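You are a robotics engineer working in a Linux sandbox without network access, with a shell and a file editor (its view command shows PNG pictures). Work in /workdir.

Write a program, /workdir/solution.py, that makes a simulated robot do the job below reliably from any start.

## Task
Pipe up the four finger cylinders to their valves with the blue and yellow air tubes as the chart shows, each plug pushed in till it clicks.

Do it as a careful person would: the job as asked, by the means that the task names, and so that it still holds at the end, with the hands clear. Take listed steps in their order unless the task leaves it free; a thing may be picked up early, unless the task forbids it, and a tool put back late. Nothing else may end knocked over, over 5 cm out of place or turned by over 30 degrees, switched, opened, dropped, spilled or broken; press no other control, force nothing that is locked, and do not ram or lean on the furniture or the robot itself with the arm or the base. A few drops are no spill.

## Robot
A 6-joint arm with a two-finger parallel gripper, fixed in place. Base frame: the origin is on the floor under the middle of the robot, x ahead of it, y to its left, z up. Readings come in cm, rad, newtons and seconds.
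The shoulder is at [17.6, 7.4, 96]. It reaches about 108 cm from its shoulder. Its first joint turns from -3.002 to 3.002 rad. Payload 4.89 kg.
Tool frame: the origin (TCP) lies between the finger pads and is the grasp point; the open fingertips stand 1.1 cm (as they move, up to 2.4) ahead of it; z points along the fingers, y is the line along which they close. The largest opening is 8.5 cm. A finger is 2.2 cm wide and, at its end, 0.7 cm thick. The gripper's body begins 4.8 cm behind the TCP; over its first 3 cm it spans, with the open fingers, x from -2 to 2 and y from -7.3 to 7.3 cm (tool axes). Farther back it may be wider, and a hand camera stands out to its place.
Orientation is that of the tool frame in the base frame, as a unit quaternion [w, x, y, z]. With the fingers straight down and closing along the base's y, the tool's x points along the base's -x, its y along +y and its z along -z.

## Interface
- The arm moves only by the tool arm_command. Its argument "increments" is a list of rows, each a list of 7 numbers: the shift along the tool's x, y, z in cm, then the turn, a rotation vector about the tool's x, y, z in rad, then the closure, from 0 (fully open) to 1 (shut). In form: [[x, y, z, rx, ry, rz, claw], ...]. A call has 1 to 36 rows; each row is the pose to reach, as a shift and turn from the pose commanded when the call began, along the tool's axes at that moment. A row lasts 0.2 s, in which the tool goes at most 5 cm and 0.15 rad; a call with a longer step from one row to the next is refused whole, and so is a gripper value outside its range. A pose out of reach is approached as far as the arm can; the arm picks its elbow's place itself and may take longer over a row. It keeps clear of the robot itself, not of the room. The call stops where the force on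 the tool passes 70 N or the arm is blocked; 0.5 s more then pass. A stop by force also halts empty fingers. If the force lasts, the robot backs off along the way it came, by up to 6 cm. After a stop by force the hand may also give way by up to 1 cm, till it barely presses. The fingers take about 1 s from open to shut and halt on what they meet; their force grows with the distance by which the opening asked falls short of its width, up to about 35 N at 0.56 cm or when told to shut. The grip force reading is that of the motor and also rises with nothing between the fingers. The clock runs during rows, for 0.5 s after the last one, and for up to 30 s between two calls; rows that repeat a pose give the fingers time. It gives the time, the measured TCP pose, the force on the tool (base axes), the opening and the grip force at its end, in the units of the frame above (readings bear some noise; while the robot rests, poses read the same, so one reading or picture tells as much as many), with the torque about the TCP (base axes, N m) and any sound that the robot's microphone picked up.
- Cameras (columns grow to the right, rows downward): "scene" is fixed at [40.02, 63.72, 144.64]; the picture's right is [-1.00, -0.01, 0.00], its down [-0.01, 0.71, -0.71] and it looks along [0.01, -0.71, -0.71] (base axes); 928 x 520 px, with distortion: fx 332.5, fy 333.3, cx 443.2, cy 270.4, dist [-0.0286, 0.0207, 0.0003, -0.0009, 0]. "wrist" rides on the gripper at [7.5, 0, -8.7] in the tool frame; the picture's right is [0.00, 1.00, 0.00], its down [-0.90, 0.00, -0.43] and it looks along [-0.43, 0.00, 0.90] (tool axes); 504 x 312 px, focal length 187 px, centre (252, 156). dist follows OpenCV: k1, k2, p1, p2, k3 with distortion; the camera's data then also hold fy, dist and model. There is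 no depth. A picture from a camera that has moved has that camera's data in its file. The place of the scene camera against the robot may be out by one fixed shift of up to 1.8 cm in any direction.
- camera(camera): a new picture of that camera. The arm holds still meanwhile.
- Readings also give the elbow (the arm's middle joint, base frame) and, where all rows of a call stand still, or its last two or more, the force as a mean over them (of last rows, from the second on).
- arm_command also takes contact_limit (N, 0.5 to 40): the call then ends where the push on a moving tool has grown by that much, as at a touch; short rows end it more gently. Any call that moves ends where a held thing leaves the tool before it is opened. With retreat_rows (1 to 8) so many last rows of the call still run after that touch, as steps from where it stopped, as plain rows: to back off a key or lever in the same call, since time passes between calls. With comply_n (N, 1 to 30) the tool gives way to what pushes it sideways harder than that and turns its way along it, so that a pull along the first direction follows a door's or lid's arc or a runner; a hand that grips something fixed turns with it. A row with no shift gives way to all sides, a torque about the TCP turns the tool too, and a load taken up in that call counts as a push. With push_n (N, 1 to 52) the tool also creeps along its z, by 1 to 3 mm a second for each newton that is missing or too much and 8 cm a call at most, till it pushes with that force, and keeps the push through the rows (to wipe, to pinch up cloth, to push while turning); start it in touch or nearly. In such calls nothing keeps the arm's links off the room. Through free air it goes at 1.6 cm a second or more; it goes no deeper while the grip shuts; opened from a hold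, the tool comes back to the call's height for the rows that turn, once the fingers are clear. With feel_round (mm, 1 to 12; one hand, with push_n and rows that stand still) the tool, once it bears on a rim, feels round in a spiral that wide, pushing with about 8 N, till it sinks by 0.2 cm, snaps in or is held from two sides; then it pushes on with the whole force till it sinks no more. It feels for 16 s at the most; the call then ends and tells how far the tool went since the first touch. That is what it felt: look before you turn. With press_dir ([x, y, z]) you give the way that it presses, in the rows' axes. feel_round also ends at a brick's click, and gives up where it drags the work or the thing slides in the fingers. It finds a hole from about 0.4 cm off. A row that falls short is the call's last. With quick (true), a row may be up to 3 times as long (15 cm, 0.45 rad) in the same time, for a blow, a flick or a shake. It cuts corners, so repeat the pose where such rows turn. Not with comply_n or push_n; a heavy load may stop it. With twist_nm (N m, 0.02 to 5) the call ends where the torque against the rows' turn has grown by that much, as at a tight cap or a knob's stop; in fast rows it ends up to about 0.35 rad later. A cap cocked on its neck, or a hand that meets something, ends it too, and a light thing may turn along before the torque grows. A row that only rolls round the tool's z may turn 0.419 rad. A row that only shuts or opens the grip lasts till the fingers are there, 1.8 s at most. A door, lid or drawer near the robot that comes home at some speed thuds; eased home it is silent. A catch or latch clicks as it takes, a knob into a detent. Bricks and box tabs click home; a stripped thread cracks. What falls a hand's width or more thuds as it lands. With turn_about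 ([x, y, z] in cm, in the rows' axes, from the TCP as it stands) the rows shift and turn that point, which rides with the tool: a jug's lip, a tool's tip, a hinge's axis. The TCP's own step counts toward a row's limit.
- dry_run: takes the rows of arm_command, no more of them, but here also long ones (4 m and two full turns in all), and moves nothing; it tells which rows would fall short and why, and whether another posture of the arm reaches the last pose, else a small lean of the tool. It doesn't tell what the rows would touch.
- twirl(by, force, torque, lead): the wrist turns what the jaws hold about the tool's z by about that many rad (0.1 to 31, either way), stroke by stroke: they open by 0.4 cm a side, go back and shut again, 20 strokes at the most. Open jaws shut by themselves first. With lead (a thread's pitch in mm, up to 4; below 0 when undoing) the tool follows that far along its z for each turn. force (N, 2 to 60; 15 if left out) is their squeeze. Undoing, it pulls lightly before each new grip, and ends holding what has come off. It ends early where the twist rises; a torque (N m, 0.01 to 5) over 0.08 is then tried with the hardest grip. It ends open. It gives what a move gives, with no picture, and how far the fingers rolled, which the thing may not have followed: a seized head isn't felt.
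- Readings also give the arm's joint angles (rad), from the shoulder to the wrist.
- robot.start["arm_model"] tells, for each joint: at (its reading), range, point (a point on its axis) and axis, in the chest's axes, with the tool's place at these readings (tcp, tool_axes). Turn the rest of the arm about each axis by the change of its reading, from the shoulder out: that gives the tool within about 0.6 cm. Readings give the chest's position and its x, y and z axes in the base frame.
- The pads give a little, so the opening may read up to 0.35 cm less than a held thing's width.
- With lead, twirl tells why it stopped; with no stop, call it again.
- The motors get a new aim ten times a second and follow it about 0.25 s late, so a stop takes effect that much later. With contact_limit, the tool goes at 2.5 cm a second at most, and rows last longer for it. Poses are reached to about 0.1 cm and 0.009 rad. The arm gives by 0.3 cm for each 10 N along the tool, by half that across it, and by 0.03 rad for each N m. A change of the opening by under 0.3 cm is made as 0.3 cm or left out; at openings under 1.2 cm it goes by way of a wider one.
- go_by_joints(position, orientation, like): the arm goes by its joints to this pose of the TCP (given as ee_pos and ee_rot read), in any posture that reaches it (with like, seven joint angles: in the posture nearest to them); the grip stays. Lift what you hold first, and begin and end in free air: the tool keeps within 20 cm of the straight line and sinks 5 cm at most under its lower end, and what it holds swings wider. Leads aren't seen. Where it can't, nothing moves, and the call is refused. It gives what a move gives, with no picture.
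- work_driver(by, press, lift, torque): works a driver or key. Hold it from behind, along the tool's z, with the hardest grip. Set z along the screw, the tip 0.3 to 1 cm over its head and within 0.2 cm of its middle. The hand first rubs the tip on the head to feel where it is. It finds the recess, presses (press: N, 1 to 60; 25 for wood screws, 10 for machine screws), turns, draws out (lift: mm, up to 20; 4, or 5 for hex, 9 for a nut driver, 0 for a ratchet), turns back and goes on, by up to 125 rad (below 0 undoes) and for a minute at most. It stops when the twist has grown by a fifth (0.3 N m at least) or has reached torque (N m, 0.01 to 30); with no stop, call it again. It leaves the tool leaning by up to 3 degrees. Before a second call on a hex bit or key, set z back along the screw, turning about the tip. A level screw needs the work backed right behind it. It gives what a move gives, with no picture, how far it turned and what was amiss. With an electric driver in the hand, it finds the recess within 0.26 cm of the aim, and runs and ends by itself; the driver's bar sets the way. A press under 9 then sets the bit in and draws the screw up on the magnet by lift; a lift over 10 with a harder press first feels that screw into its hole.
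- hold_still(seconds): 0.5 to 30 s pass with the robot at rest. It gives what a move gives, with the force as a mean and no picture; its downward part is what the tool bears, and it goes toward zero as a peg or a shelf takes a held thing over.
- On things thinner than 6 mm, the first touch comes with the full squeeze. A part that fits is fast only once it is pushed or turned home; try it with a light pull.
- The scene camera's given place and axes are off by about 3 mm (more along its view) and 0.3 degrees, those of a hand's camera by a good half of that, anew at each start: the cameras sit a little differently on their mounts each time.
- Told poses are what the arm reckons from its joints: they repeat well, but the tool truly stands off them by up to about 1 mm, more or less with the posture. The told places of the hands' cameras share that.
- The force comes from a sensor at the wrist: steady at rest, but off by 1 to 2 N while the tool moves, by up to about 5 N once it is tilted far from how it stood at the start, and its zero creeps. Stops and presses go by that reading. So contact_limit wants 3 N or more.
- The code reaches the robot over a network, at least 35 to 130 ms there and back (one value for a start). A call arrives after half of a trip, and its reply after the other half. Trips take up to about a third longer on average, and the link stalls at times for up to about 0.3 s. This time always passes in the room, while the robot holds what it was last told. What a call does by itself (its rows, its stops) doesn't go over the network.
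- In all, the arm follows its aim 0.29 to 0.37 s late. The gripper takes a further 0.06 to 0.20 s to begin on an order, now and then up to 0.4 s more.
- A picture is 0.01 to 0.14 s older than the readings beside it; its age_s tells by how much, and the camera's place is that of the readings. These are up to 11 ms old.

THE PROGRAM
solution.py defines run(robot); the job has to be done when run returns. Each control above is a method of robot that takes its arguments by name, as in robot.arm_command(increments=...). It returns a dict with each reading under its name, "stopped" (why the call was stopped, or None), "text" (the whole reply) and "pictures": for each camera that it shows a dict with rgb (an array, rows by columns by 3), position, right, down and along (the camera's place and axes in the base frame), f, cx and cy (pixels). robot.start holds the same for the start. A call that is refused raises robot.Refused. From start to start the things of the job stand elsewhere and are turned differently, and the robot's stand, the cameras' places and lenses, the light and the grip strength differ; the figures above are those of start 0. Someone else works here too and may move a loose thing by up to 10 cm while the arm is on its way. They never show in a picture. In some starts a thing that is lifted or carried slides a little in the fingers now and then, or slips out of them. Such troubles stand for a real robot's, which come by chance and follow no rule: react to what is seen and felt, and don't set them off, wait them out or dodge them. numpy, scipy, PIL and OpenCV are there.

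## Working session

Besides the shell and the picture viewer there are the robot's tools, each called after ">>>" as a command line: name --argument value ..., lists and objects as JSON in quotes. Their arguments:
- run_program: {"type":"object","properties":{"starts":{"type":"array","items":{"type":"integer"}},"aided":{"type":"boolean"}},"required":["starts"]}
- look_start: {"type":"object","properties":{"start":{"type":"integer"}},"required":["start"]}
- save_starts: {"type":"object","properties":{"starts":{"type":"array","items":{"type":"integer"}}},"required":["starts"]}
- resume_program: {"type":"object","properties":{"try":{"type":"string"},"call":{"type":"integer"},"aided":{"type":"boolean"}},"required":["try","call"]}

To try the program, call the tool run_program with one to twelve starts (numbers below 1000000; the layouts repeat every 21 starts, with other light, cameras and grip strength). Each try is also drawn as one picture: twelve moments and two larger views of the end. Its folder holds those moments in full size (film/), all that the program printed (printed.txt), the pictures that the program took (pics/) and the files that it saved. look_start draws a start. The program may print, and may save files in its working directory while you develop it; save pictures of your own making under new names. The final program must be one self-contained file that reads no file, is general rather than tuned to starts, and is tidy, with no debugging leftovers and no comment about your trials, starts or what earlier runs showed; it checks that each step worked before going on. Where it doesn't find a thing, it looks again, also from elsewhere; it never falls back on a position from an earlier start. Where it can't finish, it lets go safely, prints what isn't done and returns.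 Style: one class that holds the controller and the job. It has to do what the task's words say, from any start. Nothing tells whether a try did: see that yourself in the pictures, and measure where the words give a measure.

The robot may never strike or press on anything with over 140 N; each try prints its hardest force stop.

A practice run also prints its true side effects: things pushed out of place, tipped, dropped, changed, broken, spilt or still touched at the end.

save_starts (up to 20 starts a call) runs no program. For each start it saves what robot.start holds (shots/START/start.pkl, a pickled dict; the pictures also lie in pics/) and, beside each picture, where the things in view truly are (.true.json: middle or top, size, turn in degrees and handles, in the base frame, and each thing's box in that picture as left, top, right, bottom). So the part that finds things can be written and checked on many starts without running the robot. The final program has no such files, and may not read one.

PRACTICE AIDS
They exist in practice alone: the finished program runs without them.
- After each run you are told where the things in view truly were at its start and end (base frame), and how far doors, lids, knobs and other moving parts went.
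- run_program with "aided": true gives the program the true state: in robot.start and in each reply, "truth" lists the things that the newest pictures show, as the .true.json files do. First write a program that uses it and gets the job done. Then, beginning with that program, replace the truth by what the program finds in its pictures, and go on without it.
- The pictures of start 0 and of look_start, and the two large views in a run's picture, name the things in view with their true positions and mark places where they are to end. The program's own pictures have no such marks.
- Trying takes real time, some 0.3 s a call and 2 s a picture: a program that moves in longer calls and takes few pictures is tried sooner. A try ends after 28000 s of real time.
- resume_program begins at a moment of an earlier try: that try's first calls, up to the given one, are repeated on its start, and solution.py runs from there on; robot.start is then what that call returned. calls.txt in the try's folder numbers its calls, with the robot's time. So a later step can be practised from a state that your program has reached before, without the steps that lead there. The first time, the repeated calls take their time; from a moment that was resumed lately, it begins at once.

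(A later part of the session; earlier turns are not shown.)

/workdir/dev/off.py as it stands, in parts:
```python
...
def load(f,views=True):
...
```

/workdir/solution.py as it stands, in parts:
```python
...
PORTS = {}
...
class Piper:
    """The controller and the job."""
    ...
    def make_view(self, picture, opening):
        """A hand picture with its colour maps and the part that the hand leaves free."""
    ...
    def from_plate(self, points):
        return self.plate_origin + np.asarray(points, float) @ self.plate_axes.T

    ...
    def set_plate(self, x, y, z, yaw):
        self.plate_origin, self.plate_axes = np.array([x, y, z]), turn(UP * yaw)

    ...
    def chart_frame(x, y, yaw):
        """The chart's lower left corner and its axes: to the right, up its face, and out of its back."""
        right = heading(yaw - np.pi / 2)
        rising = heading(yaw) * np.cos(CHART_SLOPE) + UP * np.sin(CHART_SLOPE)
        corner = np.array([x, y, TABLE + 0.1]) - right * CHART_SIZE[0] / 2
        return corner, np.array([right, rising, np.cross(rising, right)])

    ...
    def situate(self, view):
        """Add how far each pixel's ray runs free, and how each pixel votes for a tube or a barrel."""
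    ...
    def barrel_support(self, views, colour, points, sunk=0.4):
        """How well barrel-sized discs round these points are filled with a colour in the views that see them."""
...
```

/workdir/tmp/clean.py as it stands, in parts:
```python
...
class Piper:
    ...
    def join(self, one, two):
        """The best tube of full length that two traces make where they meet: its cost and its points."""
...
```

View /workdir/tmp/vers1.png

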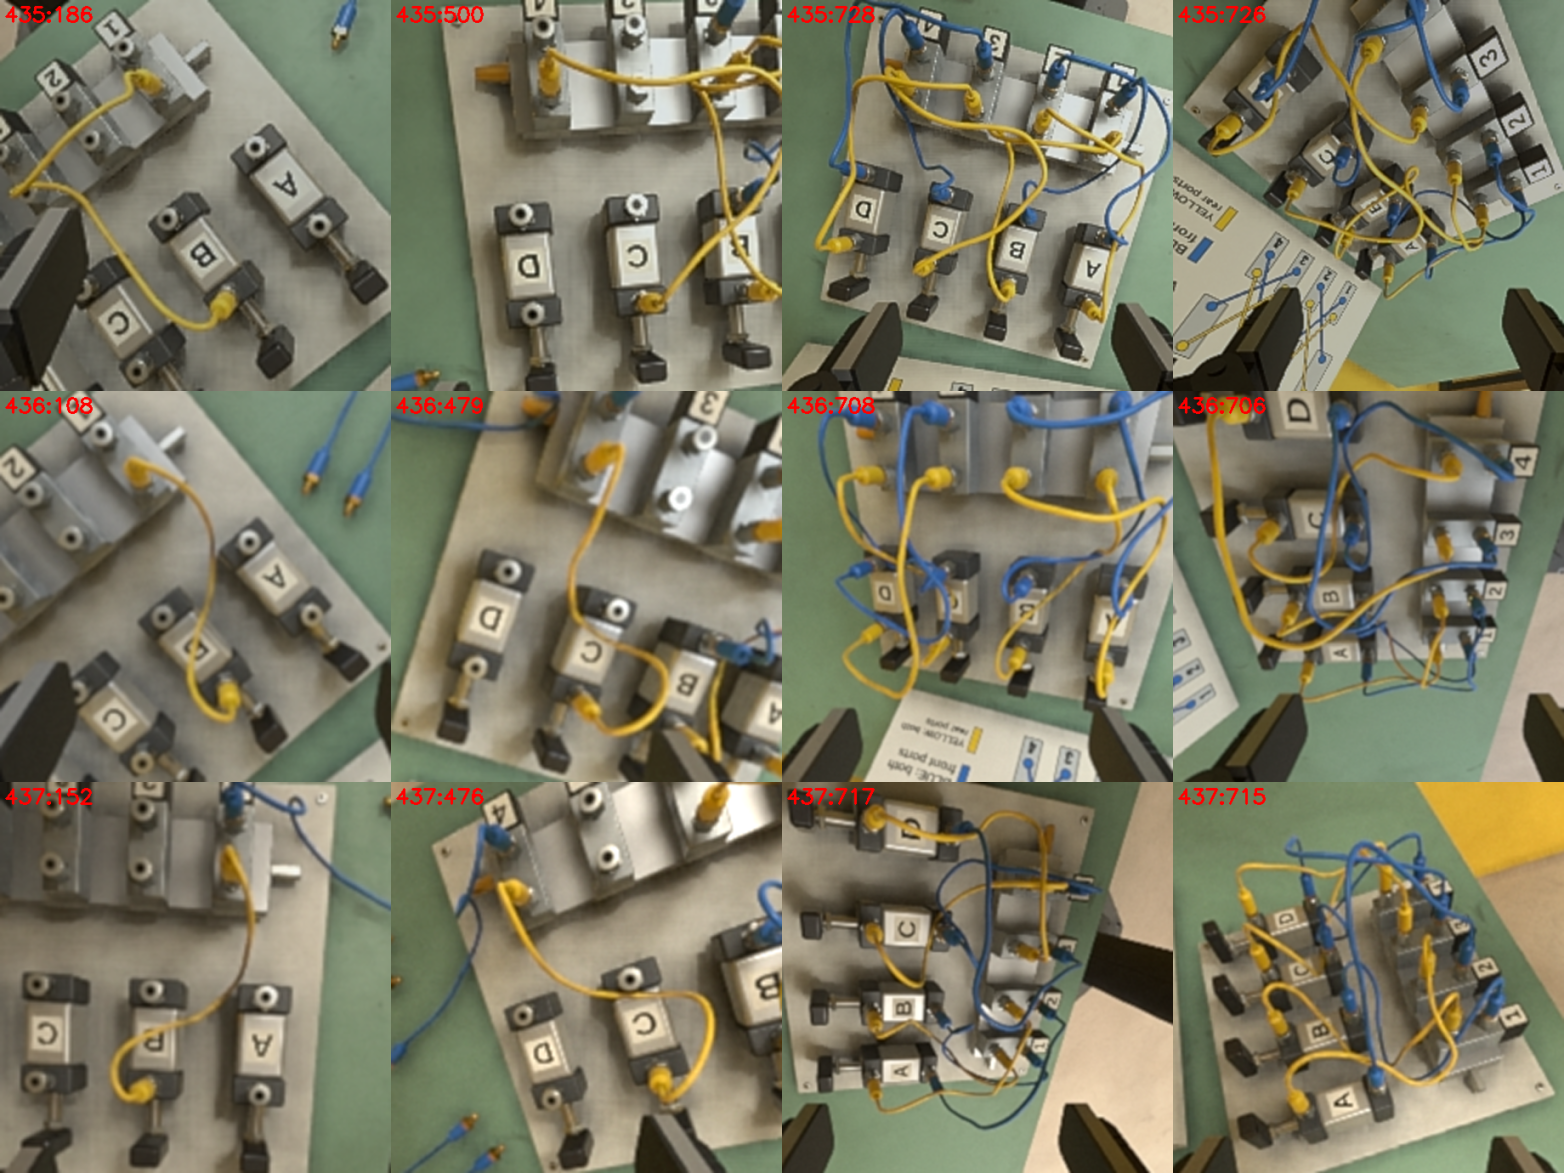

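View /workdir/tmp/vers2.png

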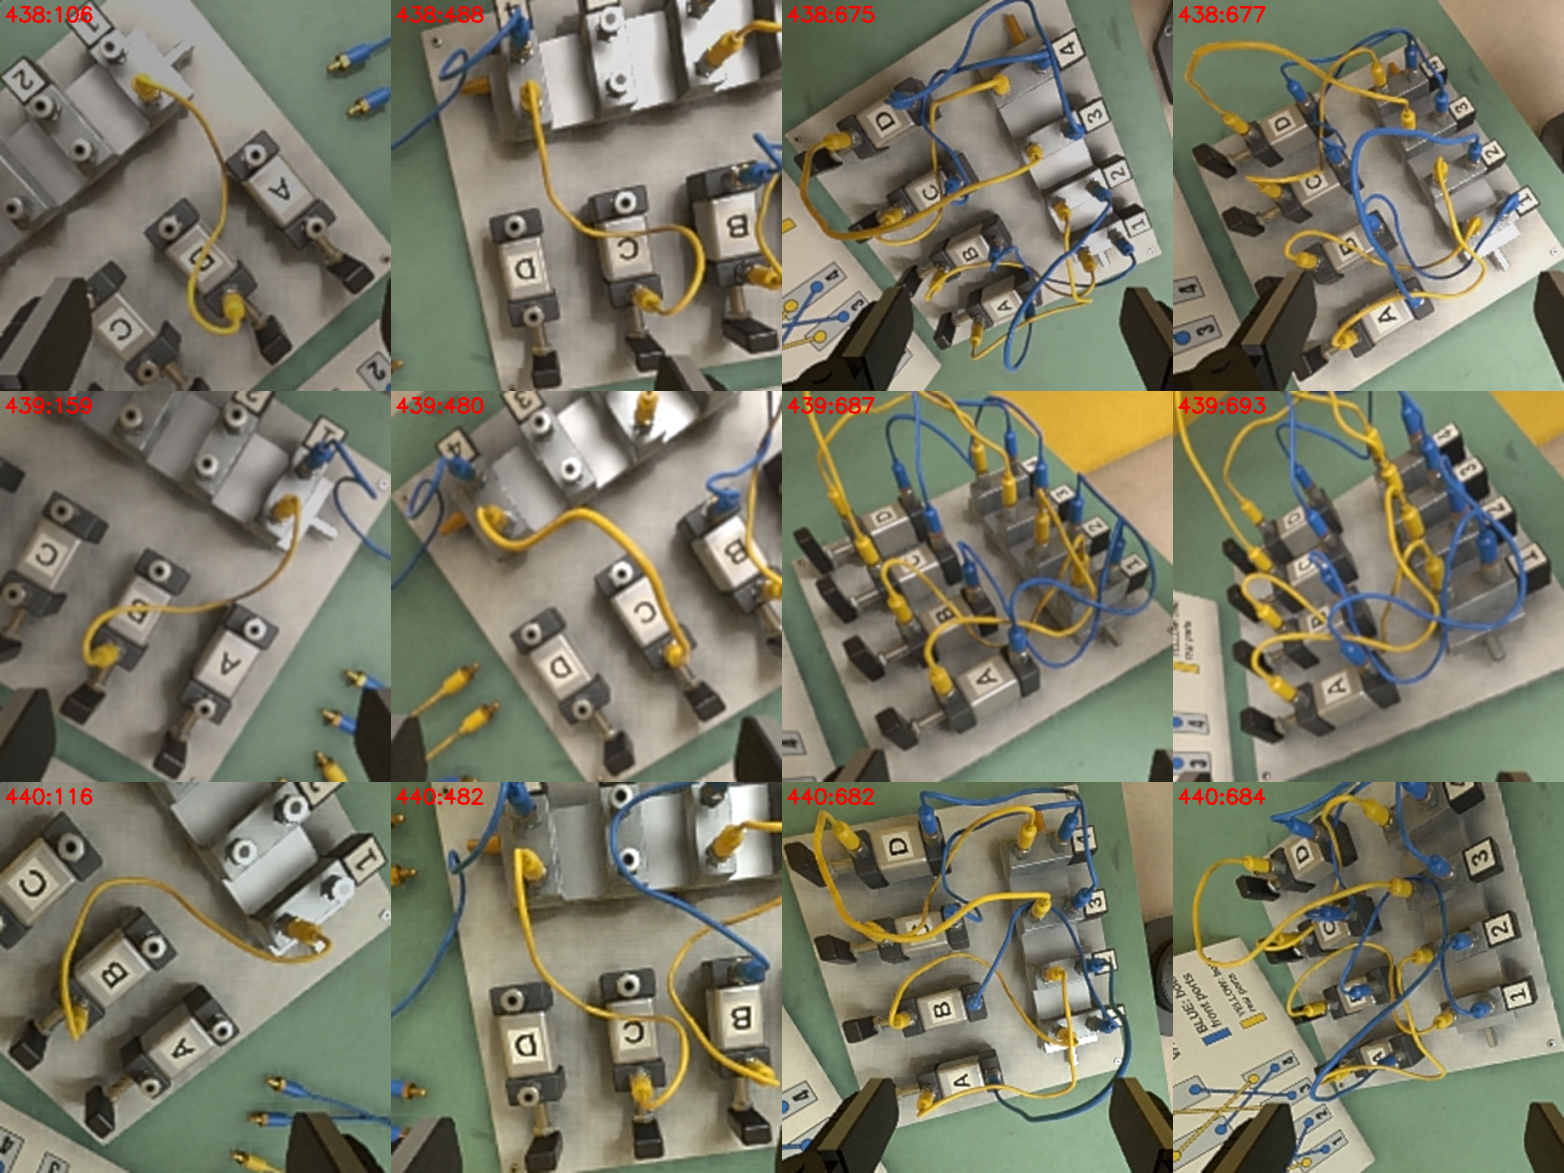

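View /workdir/tmp/vers3.png

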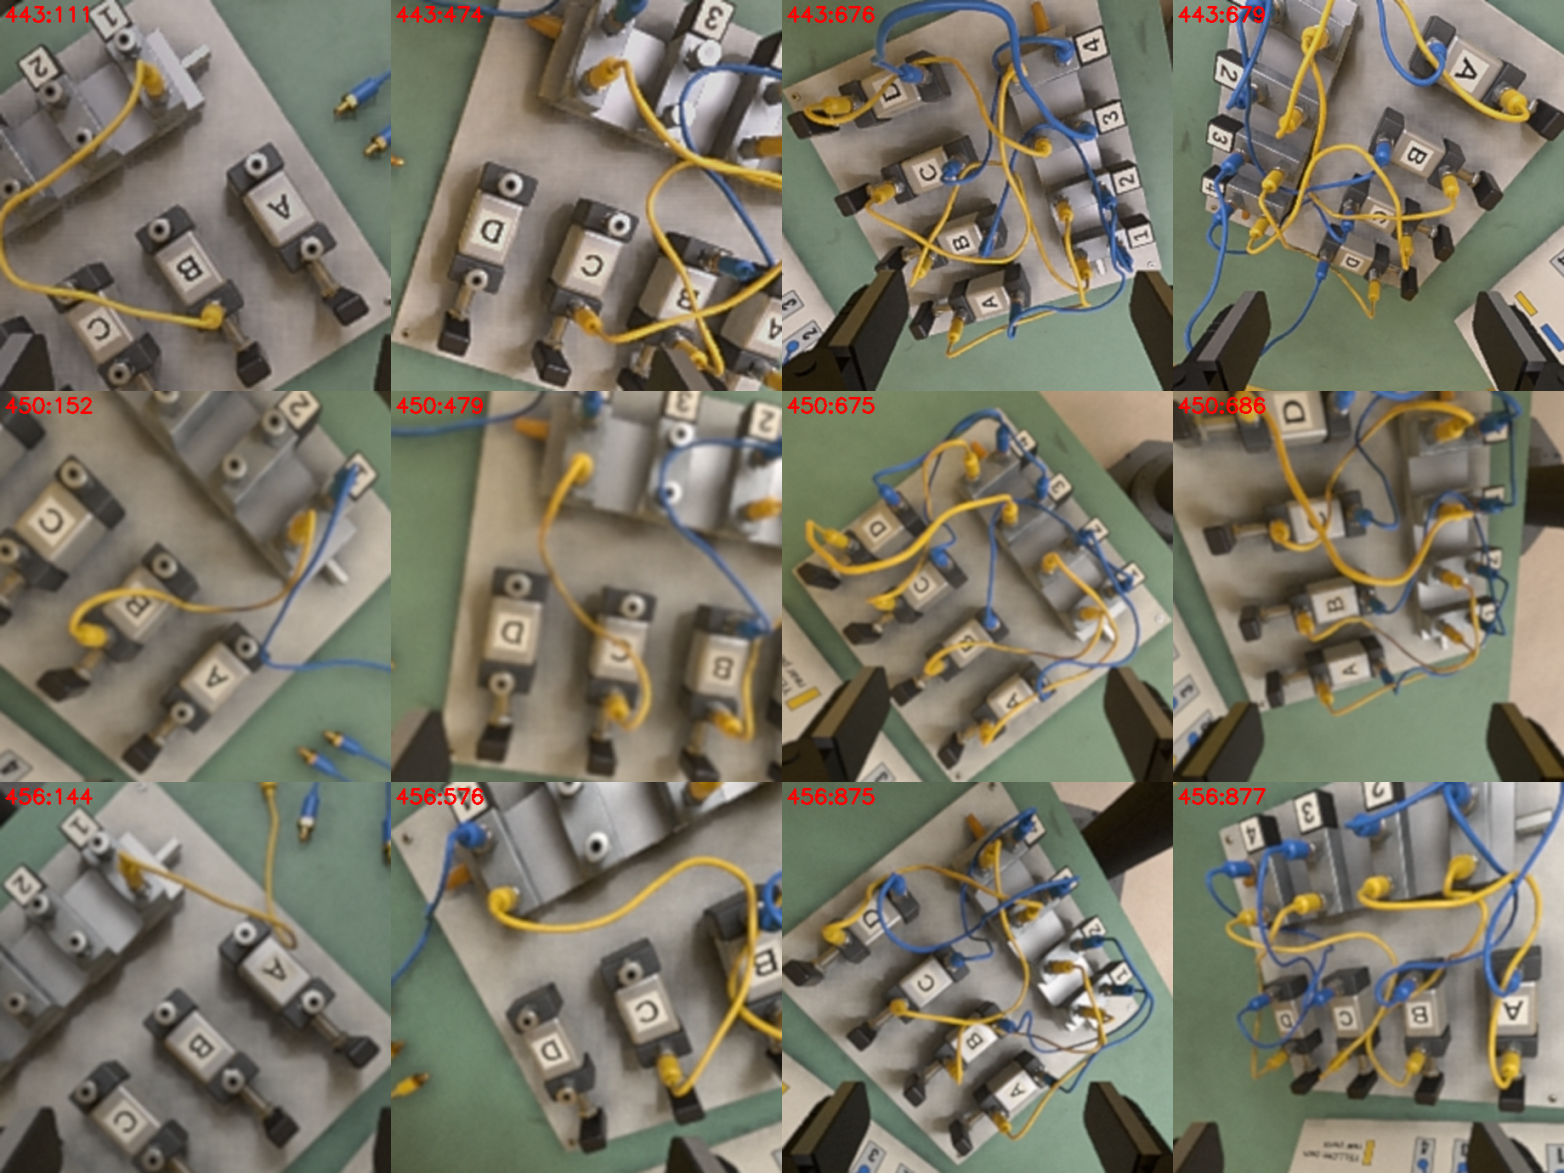

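```bash
cd /workdir && cat > tmp/cyc.py <<'EOF'
import glob, os
for d in sorted(glob.glob('runs/024_*') + glob.glob('runs/025_*')):
    calls = [l.split() for l in open(d + '/calls.txt') if l.split() and l.split()[0].isdigit()]
    groups, gap, cams = [], 0, 0
    for c in calls:
        if c[-1] == 'camera':
            if gap > 9 and cams:
                groups.append((cams, gap, int(c[0]))); cams = 0
            cams += 1; gap = 0
        else:
            gap += 1
    groups.append((cams, gap, int(calls[-1][0])))
    print(d[-3:], len(groups) - 1, ' '.join(f'{a}/{b}' for a, b, _ in groups))
EOF
python3 tmp/cyc.py; grep -rl -i "thud\|pop" runs/024_*/calls.txt runs/025_*/calls.txt runs/02[45]_*/pics/*.json | head; cat runs/025_start434/pics/193_wrist.json
```

```text
420 19 15/20 9/14 9/18 9/14 9/24 9/15 9/20 9/14 9/24 9/19 9/20 6/13 9/20 6/17 9/18 9/16 6/14 9/18 9/15 6/0
421 20 15/19 9/16 9/17 9/16 9/17 9/15 9/17 9/17 9/21 15/13 6/16 9/21 9/19 6/14 9/21 9/19 9/16 12/17 9/18 9/19 9/0
422 16 15/17 9/16 9/17 9/17 9/19 9/14 9/21 9/17 9/21 9/22 9/18 9/18 9/23 9/19 9/19 9/19 3/0
423 16 15/19 9/17 9/19 9/15 9/21 9/15 9/20 9/18 9/19 9/17 9/19 9/21 9/18 9/17 9/19 9/18 9/0
424 18 15/19 9/17 9/20 9/14 9/18 9/14 9/18 9/21 9/19 9/15 9/17 9/29 9/17 9/16 8/17 9/18 6/12 9/21 9/0
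425 17 15/19 9/16 9/18 9/16 9/20 9/16 9/17 9/18 9/21 9/17 9/20 9/18 17/15 9/22 9/16 9/18 9/24 6/0
426 19 15/20 9/17 9/17 9/21 9/21 9/15 9/21 9/18 9/20 9/16 9/19 9/16 9/23 9/16 9/14 17/15 6/15 9/20 9/15 9/0
427 19 15/20 9/15 9/19 9/15 9/22 9/14 9/17 9/19 9/19 9/15 9/18 9/17 9/19 9/15 6/15 8/16 6/15 9/20 9/19 9/0
428 17 15/20 9/17 9/19 9/18 9/18 9/16 9/19 9/20 9/20 9/20 9/19 9/18 9/20 9/16 6/17 9/18 9/15 6/0
429 16 15/19 9/15 9/17 9/21 9/19 9/18 9/23 9/23 9/22 9/14 9/18 9/16 9/22 9/15 9/18 9/26 3/0
430 16 15/20 9/16 9/18 9/16 9/23 9/16 9/22 9/21 9/20 9/23 9/17 9/19 9/22 9/15 9/18 9/15 9/0
431 17 15/20 9/15 9/20 9/12 9/19 9/21 9/15 9/18 9/19 9/19 9/15 9/18 9/16 9/19 9/15 9/19 9/15 6/0
432 16 15/18 9/15 9/17 9/16 9/20 9/16 9/20 9/16 9/19 9/15 9/17 9/15 9/17 9/17 9/19 9/16 6/0
433 17 15/19 9/16 9/22 9/15 9/21 9/19 9/17 9/19 9/19 9/15 18/19 9/18 9/18 9/14 9/13 9/23 9/16 6/0
434 20 15/20 9/16 9/18 9/15 6/16 15/22 9/15 9/20 9/16 9/20 9/14 9/17 9/16 17/18 9/22 9/10 9/18 9/14 9/19 9/17 6/0
435 17 15/19 9/38 9/19 9/20 9/15 9/18 9/16 9/18 9/20 9/20 9/16 9/20 9/16 9/19 9/16 9/19 9/19 6/0
436 17 15/19 9/15 9/19 9/16 9/21 9/16 9/21 9/19 9/22 9/18 9/18 9/18 9/20 9/21 9/13 9/18 9/16 3/0
437 17 15/19 9/15 9/19 9/19 9/19 9/15 9/19 9/19 9/21 9/14 9/19 9/16 9/18 9/17 9/13 9/17 9/20 9/0
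438 16 15/19 9/14 9/18 9/16 9/21 9/16 9/19 9/20 9/22 9/15 9/21 9/18 9/19 9/16 9/18 9/15 3/0
439 16 15/17 9/15 9/20 9/17 9/18 9/18 9/19 9/19 9/22 9/19 9/21 9/18 9/21 9/14 9/21 9/17 9/0
440 16 15/20 9/15 9/17 9/16 9/18 9/16 9/22 9/19 9/21 9/15 9/19 9/14 9/25 9/14 9/20 9/15 6/0
443 16 15/21 9/18 9/18 9/16 9/19 9/14 9/21 9/22 9/19 9/16 9/18 9/21 9/25 9/16 9/18 9/21 3/0
450 16 15/18 9/15 9/18 9/15 9/19 9/16 9/21 9/23 9/19 9/16 9/19 9/15 9/23 9/17 9/20 9/17 6/0
456 18 15/18 9/46 9/20 9/21 9/15 9/19 9/15 9/18 9/18 9/20 18/18 9/19 9/18 9/17 9/15 9/20 9/85 9/21 6/0
{"position": [81.46, 2.75, 111.42], "right": [0.978, -0.0353, -0.2059], "down": [0.0365, -0.9418, 0.3344], "along": [-0.2057, -0.3344, -0.9196], "f": 186.7, "cx": 252.0, "cy": 156.0, "age_s": 0.037}
```

```bash
cd /workdir && export OMP_NUM_THREADS=1 && cat > tmp/popcheck.py <<'EOF'
import sys, glob, json, numpy as np, cv2
sys.path.insert(0, '.')
import solution as S
O = {420:(81.9,-15),421:(66.9,-20),424:(71.9,-10),425:(61.9,-10),426:(66.9,-15),427:(81.9,-10),428:(71.9,-15),431:(61.9,0),
     433:(71.9,-10),434:(76.9,-10),435:(61.9,0),436:(66.9,-15),437:(71.9,-10),456:(61.9,0)}
order = [p for ports in S.Piper.order({'1':'B','2':'A','3':'D','4':'C'}) for p in ports]
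for s in map(int, sys.argv[1:]):
    d = glob.glob(f'runs/02[45]_start{s}')[0]
    P = S.Piper.__new__(S.Piper); P.mount_error = np.zeros(6); P.filled = []
    P.set_plate(*O[s], 74.0, 0.0); P.chart_corner, P.chart_axes = P.chart_frame(O[s][0] + 27, O[s][1], 0.0)
    fs = sorted(glob.glob(d + '/pics/*_wrist.png'), key=lambda f: int(f.split('/')[-1].split('_')[0]))
    groups, last = [], -99
    for f in fs:
        k = int(f.split('/')[-1].split('_')[0])
        if k - last > 10: groups.append([])
        groups[-1].append(f); last = k
    line = []
    for g in groups:
        views = []
        for f in (g[:6] if g is not groups[0] else g[-9:-3]):
            j = json.load(open(f.replace('.png', '.json'))); j['rgb'] = cv2.imread(f)[..., ::-1]
            views.append(P.situate(P.make_view(j, 8.5)))
        if not views: continue
        pts = P.from_plate([S.PORTS[p] + 1.7 * S.UP for p in order])
        sup = {c: P.barrel_support(views, c, pts, 1.6) for c in ('blue', 'yellow')}
        line.append(''.join('#' if sup[p[1]][i] > 0.55 else ('?' if sup[p[1]][i] > 0.35 else '.') for i, p in enumerate(order)))
    print(s, ' '.join(str(len(l.rstrip('.?'))) + ('' if '.' not in l.rstrip('.?') else '[' + l.rstrip('.?') + ']') for l in line), flush=True)
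EOF
(python3 tmp/popcheck.py 420 421 424 425 426 427 428 > tmp/pc1.txt &  python3 tmp/popcheck.py 431 433 434 435 436 437 456 > tmp/pc2.txt; wait); cat tmp/pc1.txt tmp/pc2.txt
```

```text
420 0 1 2 3 4 5 6 7 8 9 10 11 11 12 12 13 14 14 15 16
421 0 1 2 3 4 5 6 7 7 9 9 9 10 11 11 12 13 14 14 15 16
424 0 1 2 3 4 5 6 7 8 9 10 11 12 13 14 14 15 15 16
425 0 1 2 3 4 5 6 7 7 9 10 11 12 12 13 14 15 16
426 0 1 2 3 4 5 6 7 8 9 10 11 12 13 14 14 14 14 15 16
427 0 1 2 3 4 5 6 7 8 9 10 11 12 13 14 14 14 14 15 16
428 0 1 2 3 4 5 6 7 8 9 10 11 12 13 14 14 15 16
431 0 1 2 3 3 4 5 6 7 8 9 10 11 12 13 14 15 16
433 0 1 2 3 4 5 6 7 8 9 10 11 11 13 14 14 15 16
434 0 1 2 3 4 4 5 6 7 8 9 10 11 12 12 13 13 14 14 15 16
435 0 1 1 2 3 4 5 6 7 8 9 10 11 12 13 14 15 16
436 0 1 2 3 4 5 6 7 8 9 10 11 12 13 14[##?####.######] 14 15 16
437 0 1 2 3 4 5 6 7 8 9 10 11[#######.###] 12 13 14 14 15 16
456 0 1 1 2 3 4 5 6 7 8 9 10 11[###.#######] 12 13 14 15 15 16
```

```bash
cd /workdir && for r in $(ls runs | cut -c1-3 | sort -u); do n=$(ls -d runs/${r}_* | wc -l); l=$(ls runs/${r}_*/log.txt 2>/dev/null | wc -l); nd=$(grep -l "not done" runs/${r}_*/printed.txt 2>/dev/null | wc -l); echo "$r tries=$n logged=$l notdone=$nd"; done; grep -nE "open\(|import os|pickle|truth|\.save|imwrite|TODO|debug" solution.py; cmp solution.py runs/025_start456/solution.py && echo "solution.py is the tested file"
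```

```text
003 tries=1 logged=0 notdone=0
004 tries=1 logged=0 notdone=0
005 tries=12 logged=0 notdone=0
006 tries=1 logged=0 notdone=0
007 tries=4 logged=4 notdone=0
008 tries=5 logged=5 notdone=0
009 tries=2 logged=2 notdone=0
010 tries=6 logged=6 notdone=0
011 tries=4 logged=4 notdone=0
012 tries=1 logged=0 notdone=0
013 tries=12 logged=12 notdone=0
014 tries=12 logged=12 notdone=0
015 tries=12 logged=0 notdone=0
016 tries=1 logged=0 notdone=0
017 tries=1 logged=0 notdone=0
018 tries=1 logged=0 notdone=0
019 tries=12 logged=12 notdone=0
020 tries=12 logged=12 notdone=0
021 tries=12 logged=12 notdone=0
022 tries=1 logged=0 notdone=0
023 tries=1 logged=0 notdone=0
024 tries=12 logged=0 notdone=0
025 tries=12 logged=0 notdone=0
solution.py is the tested file
```

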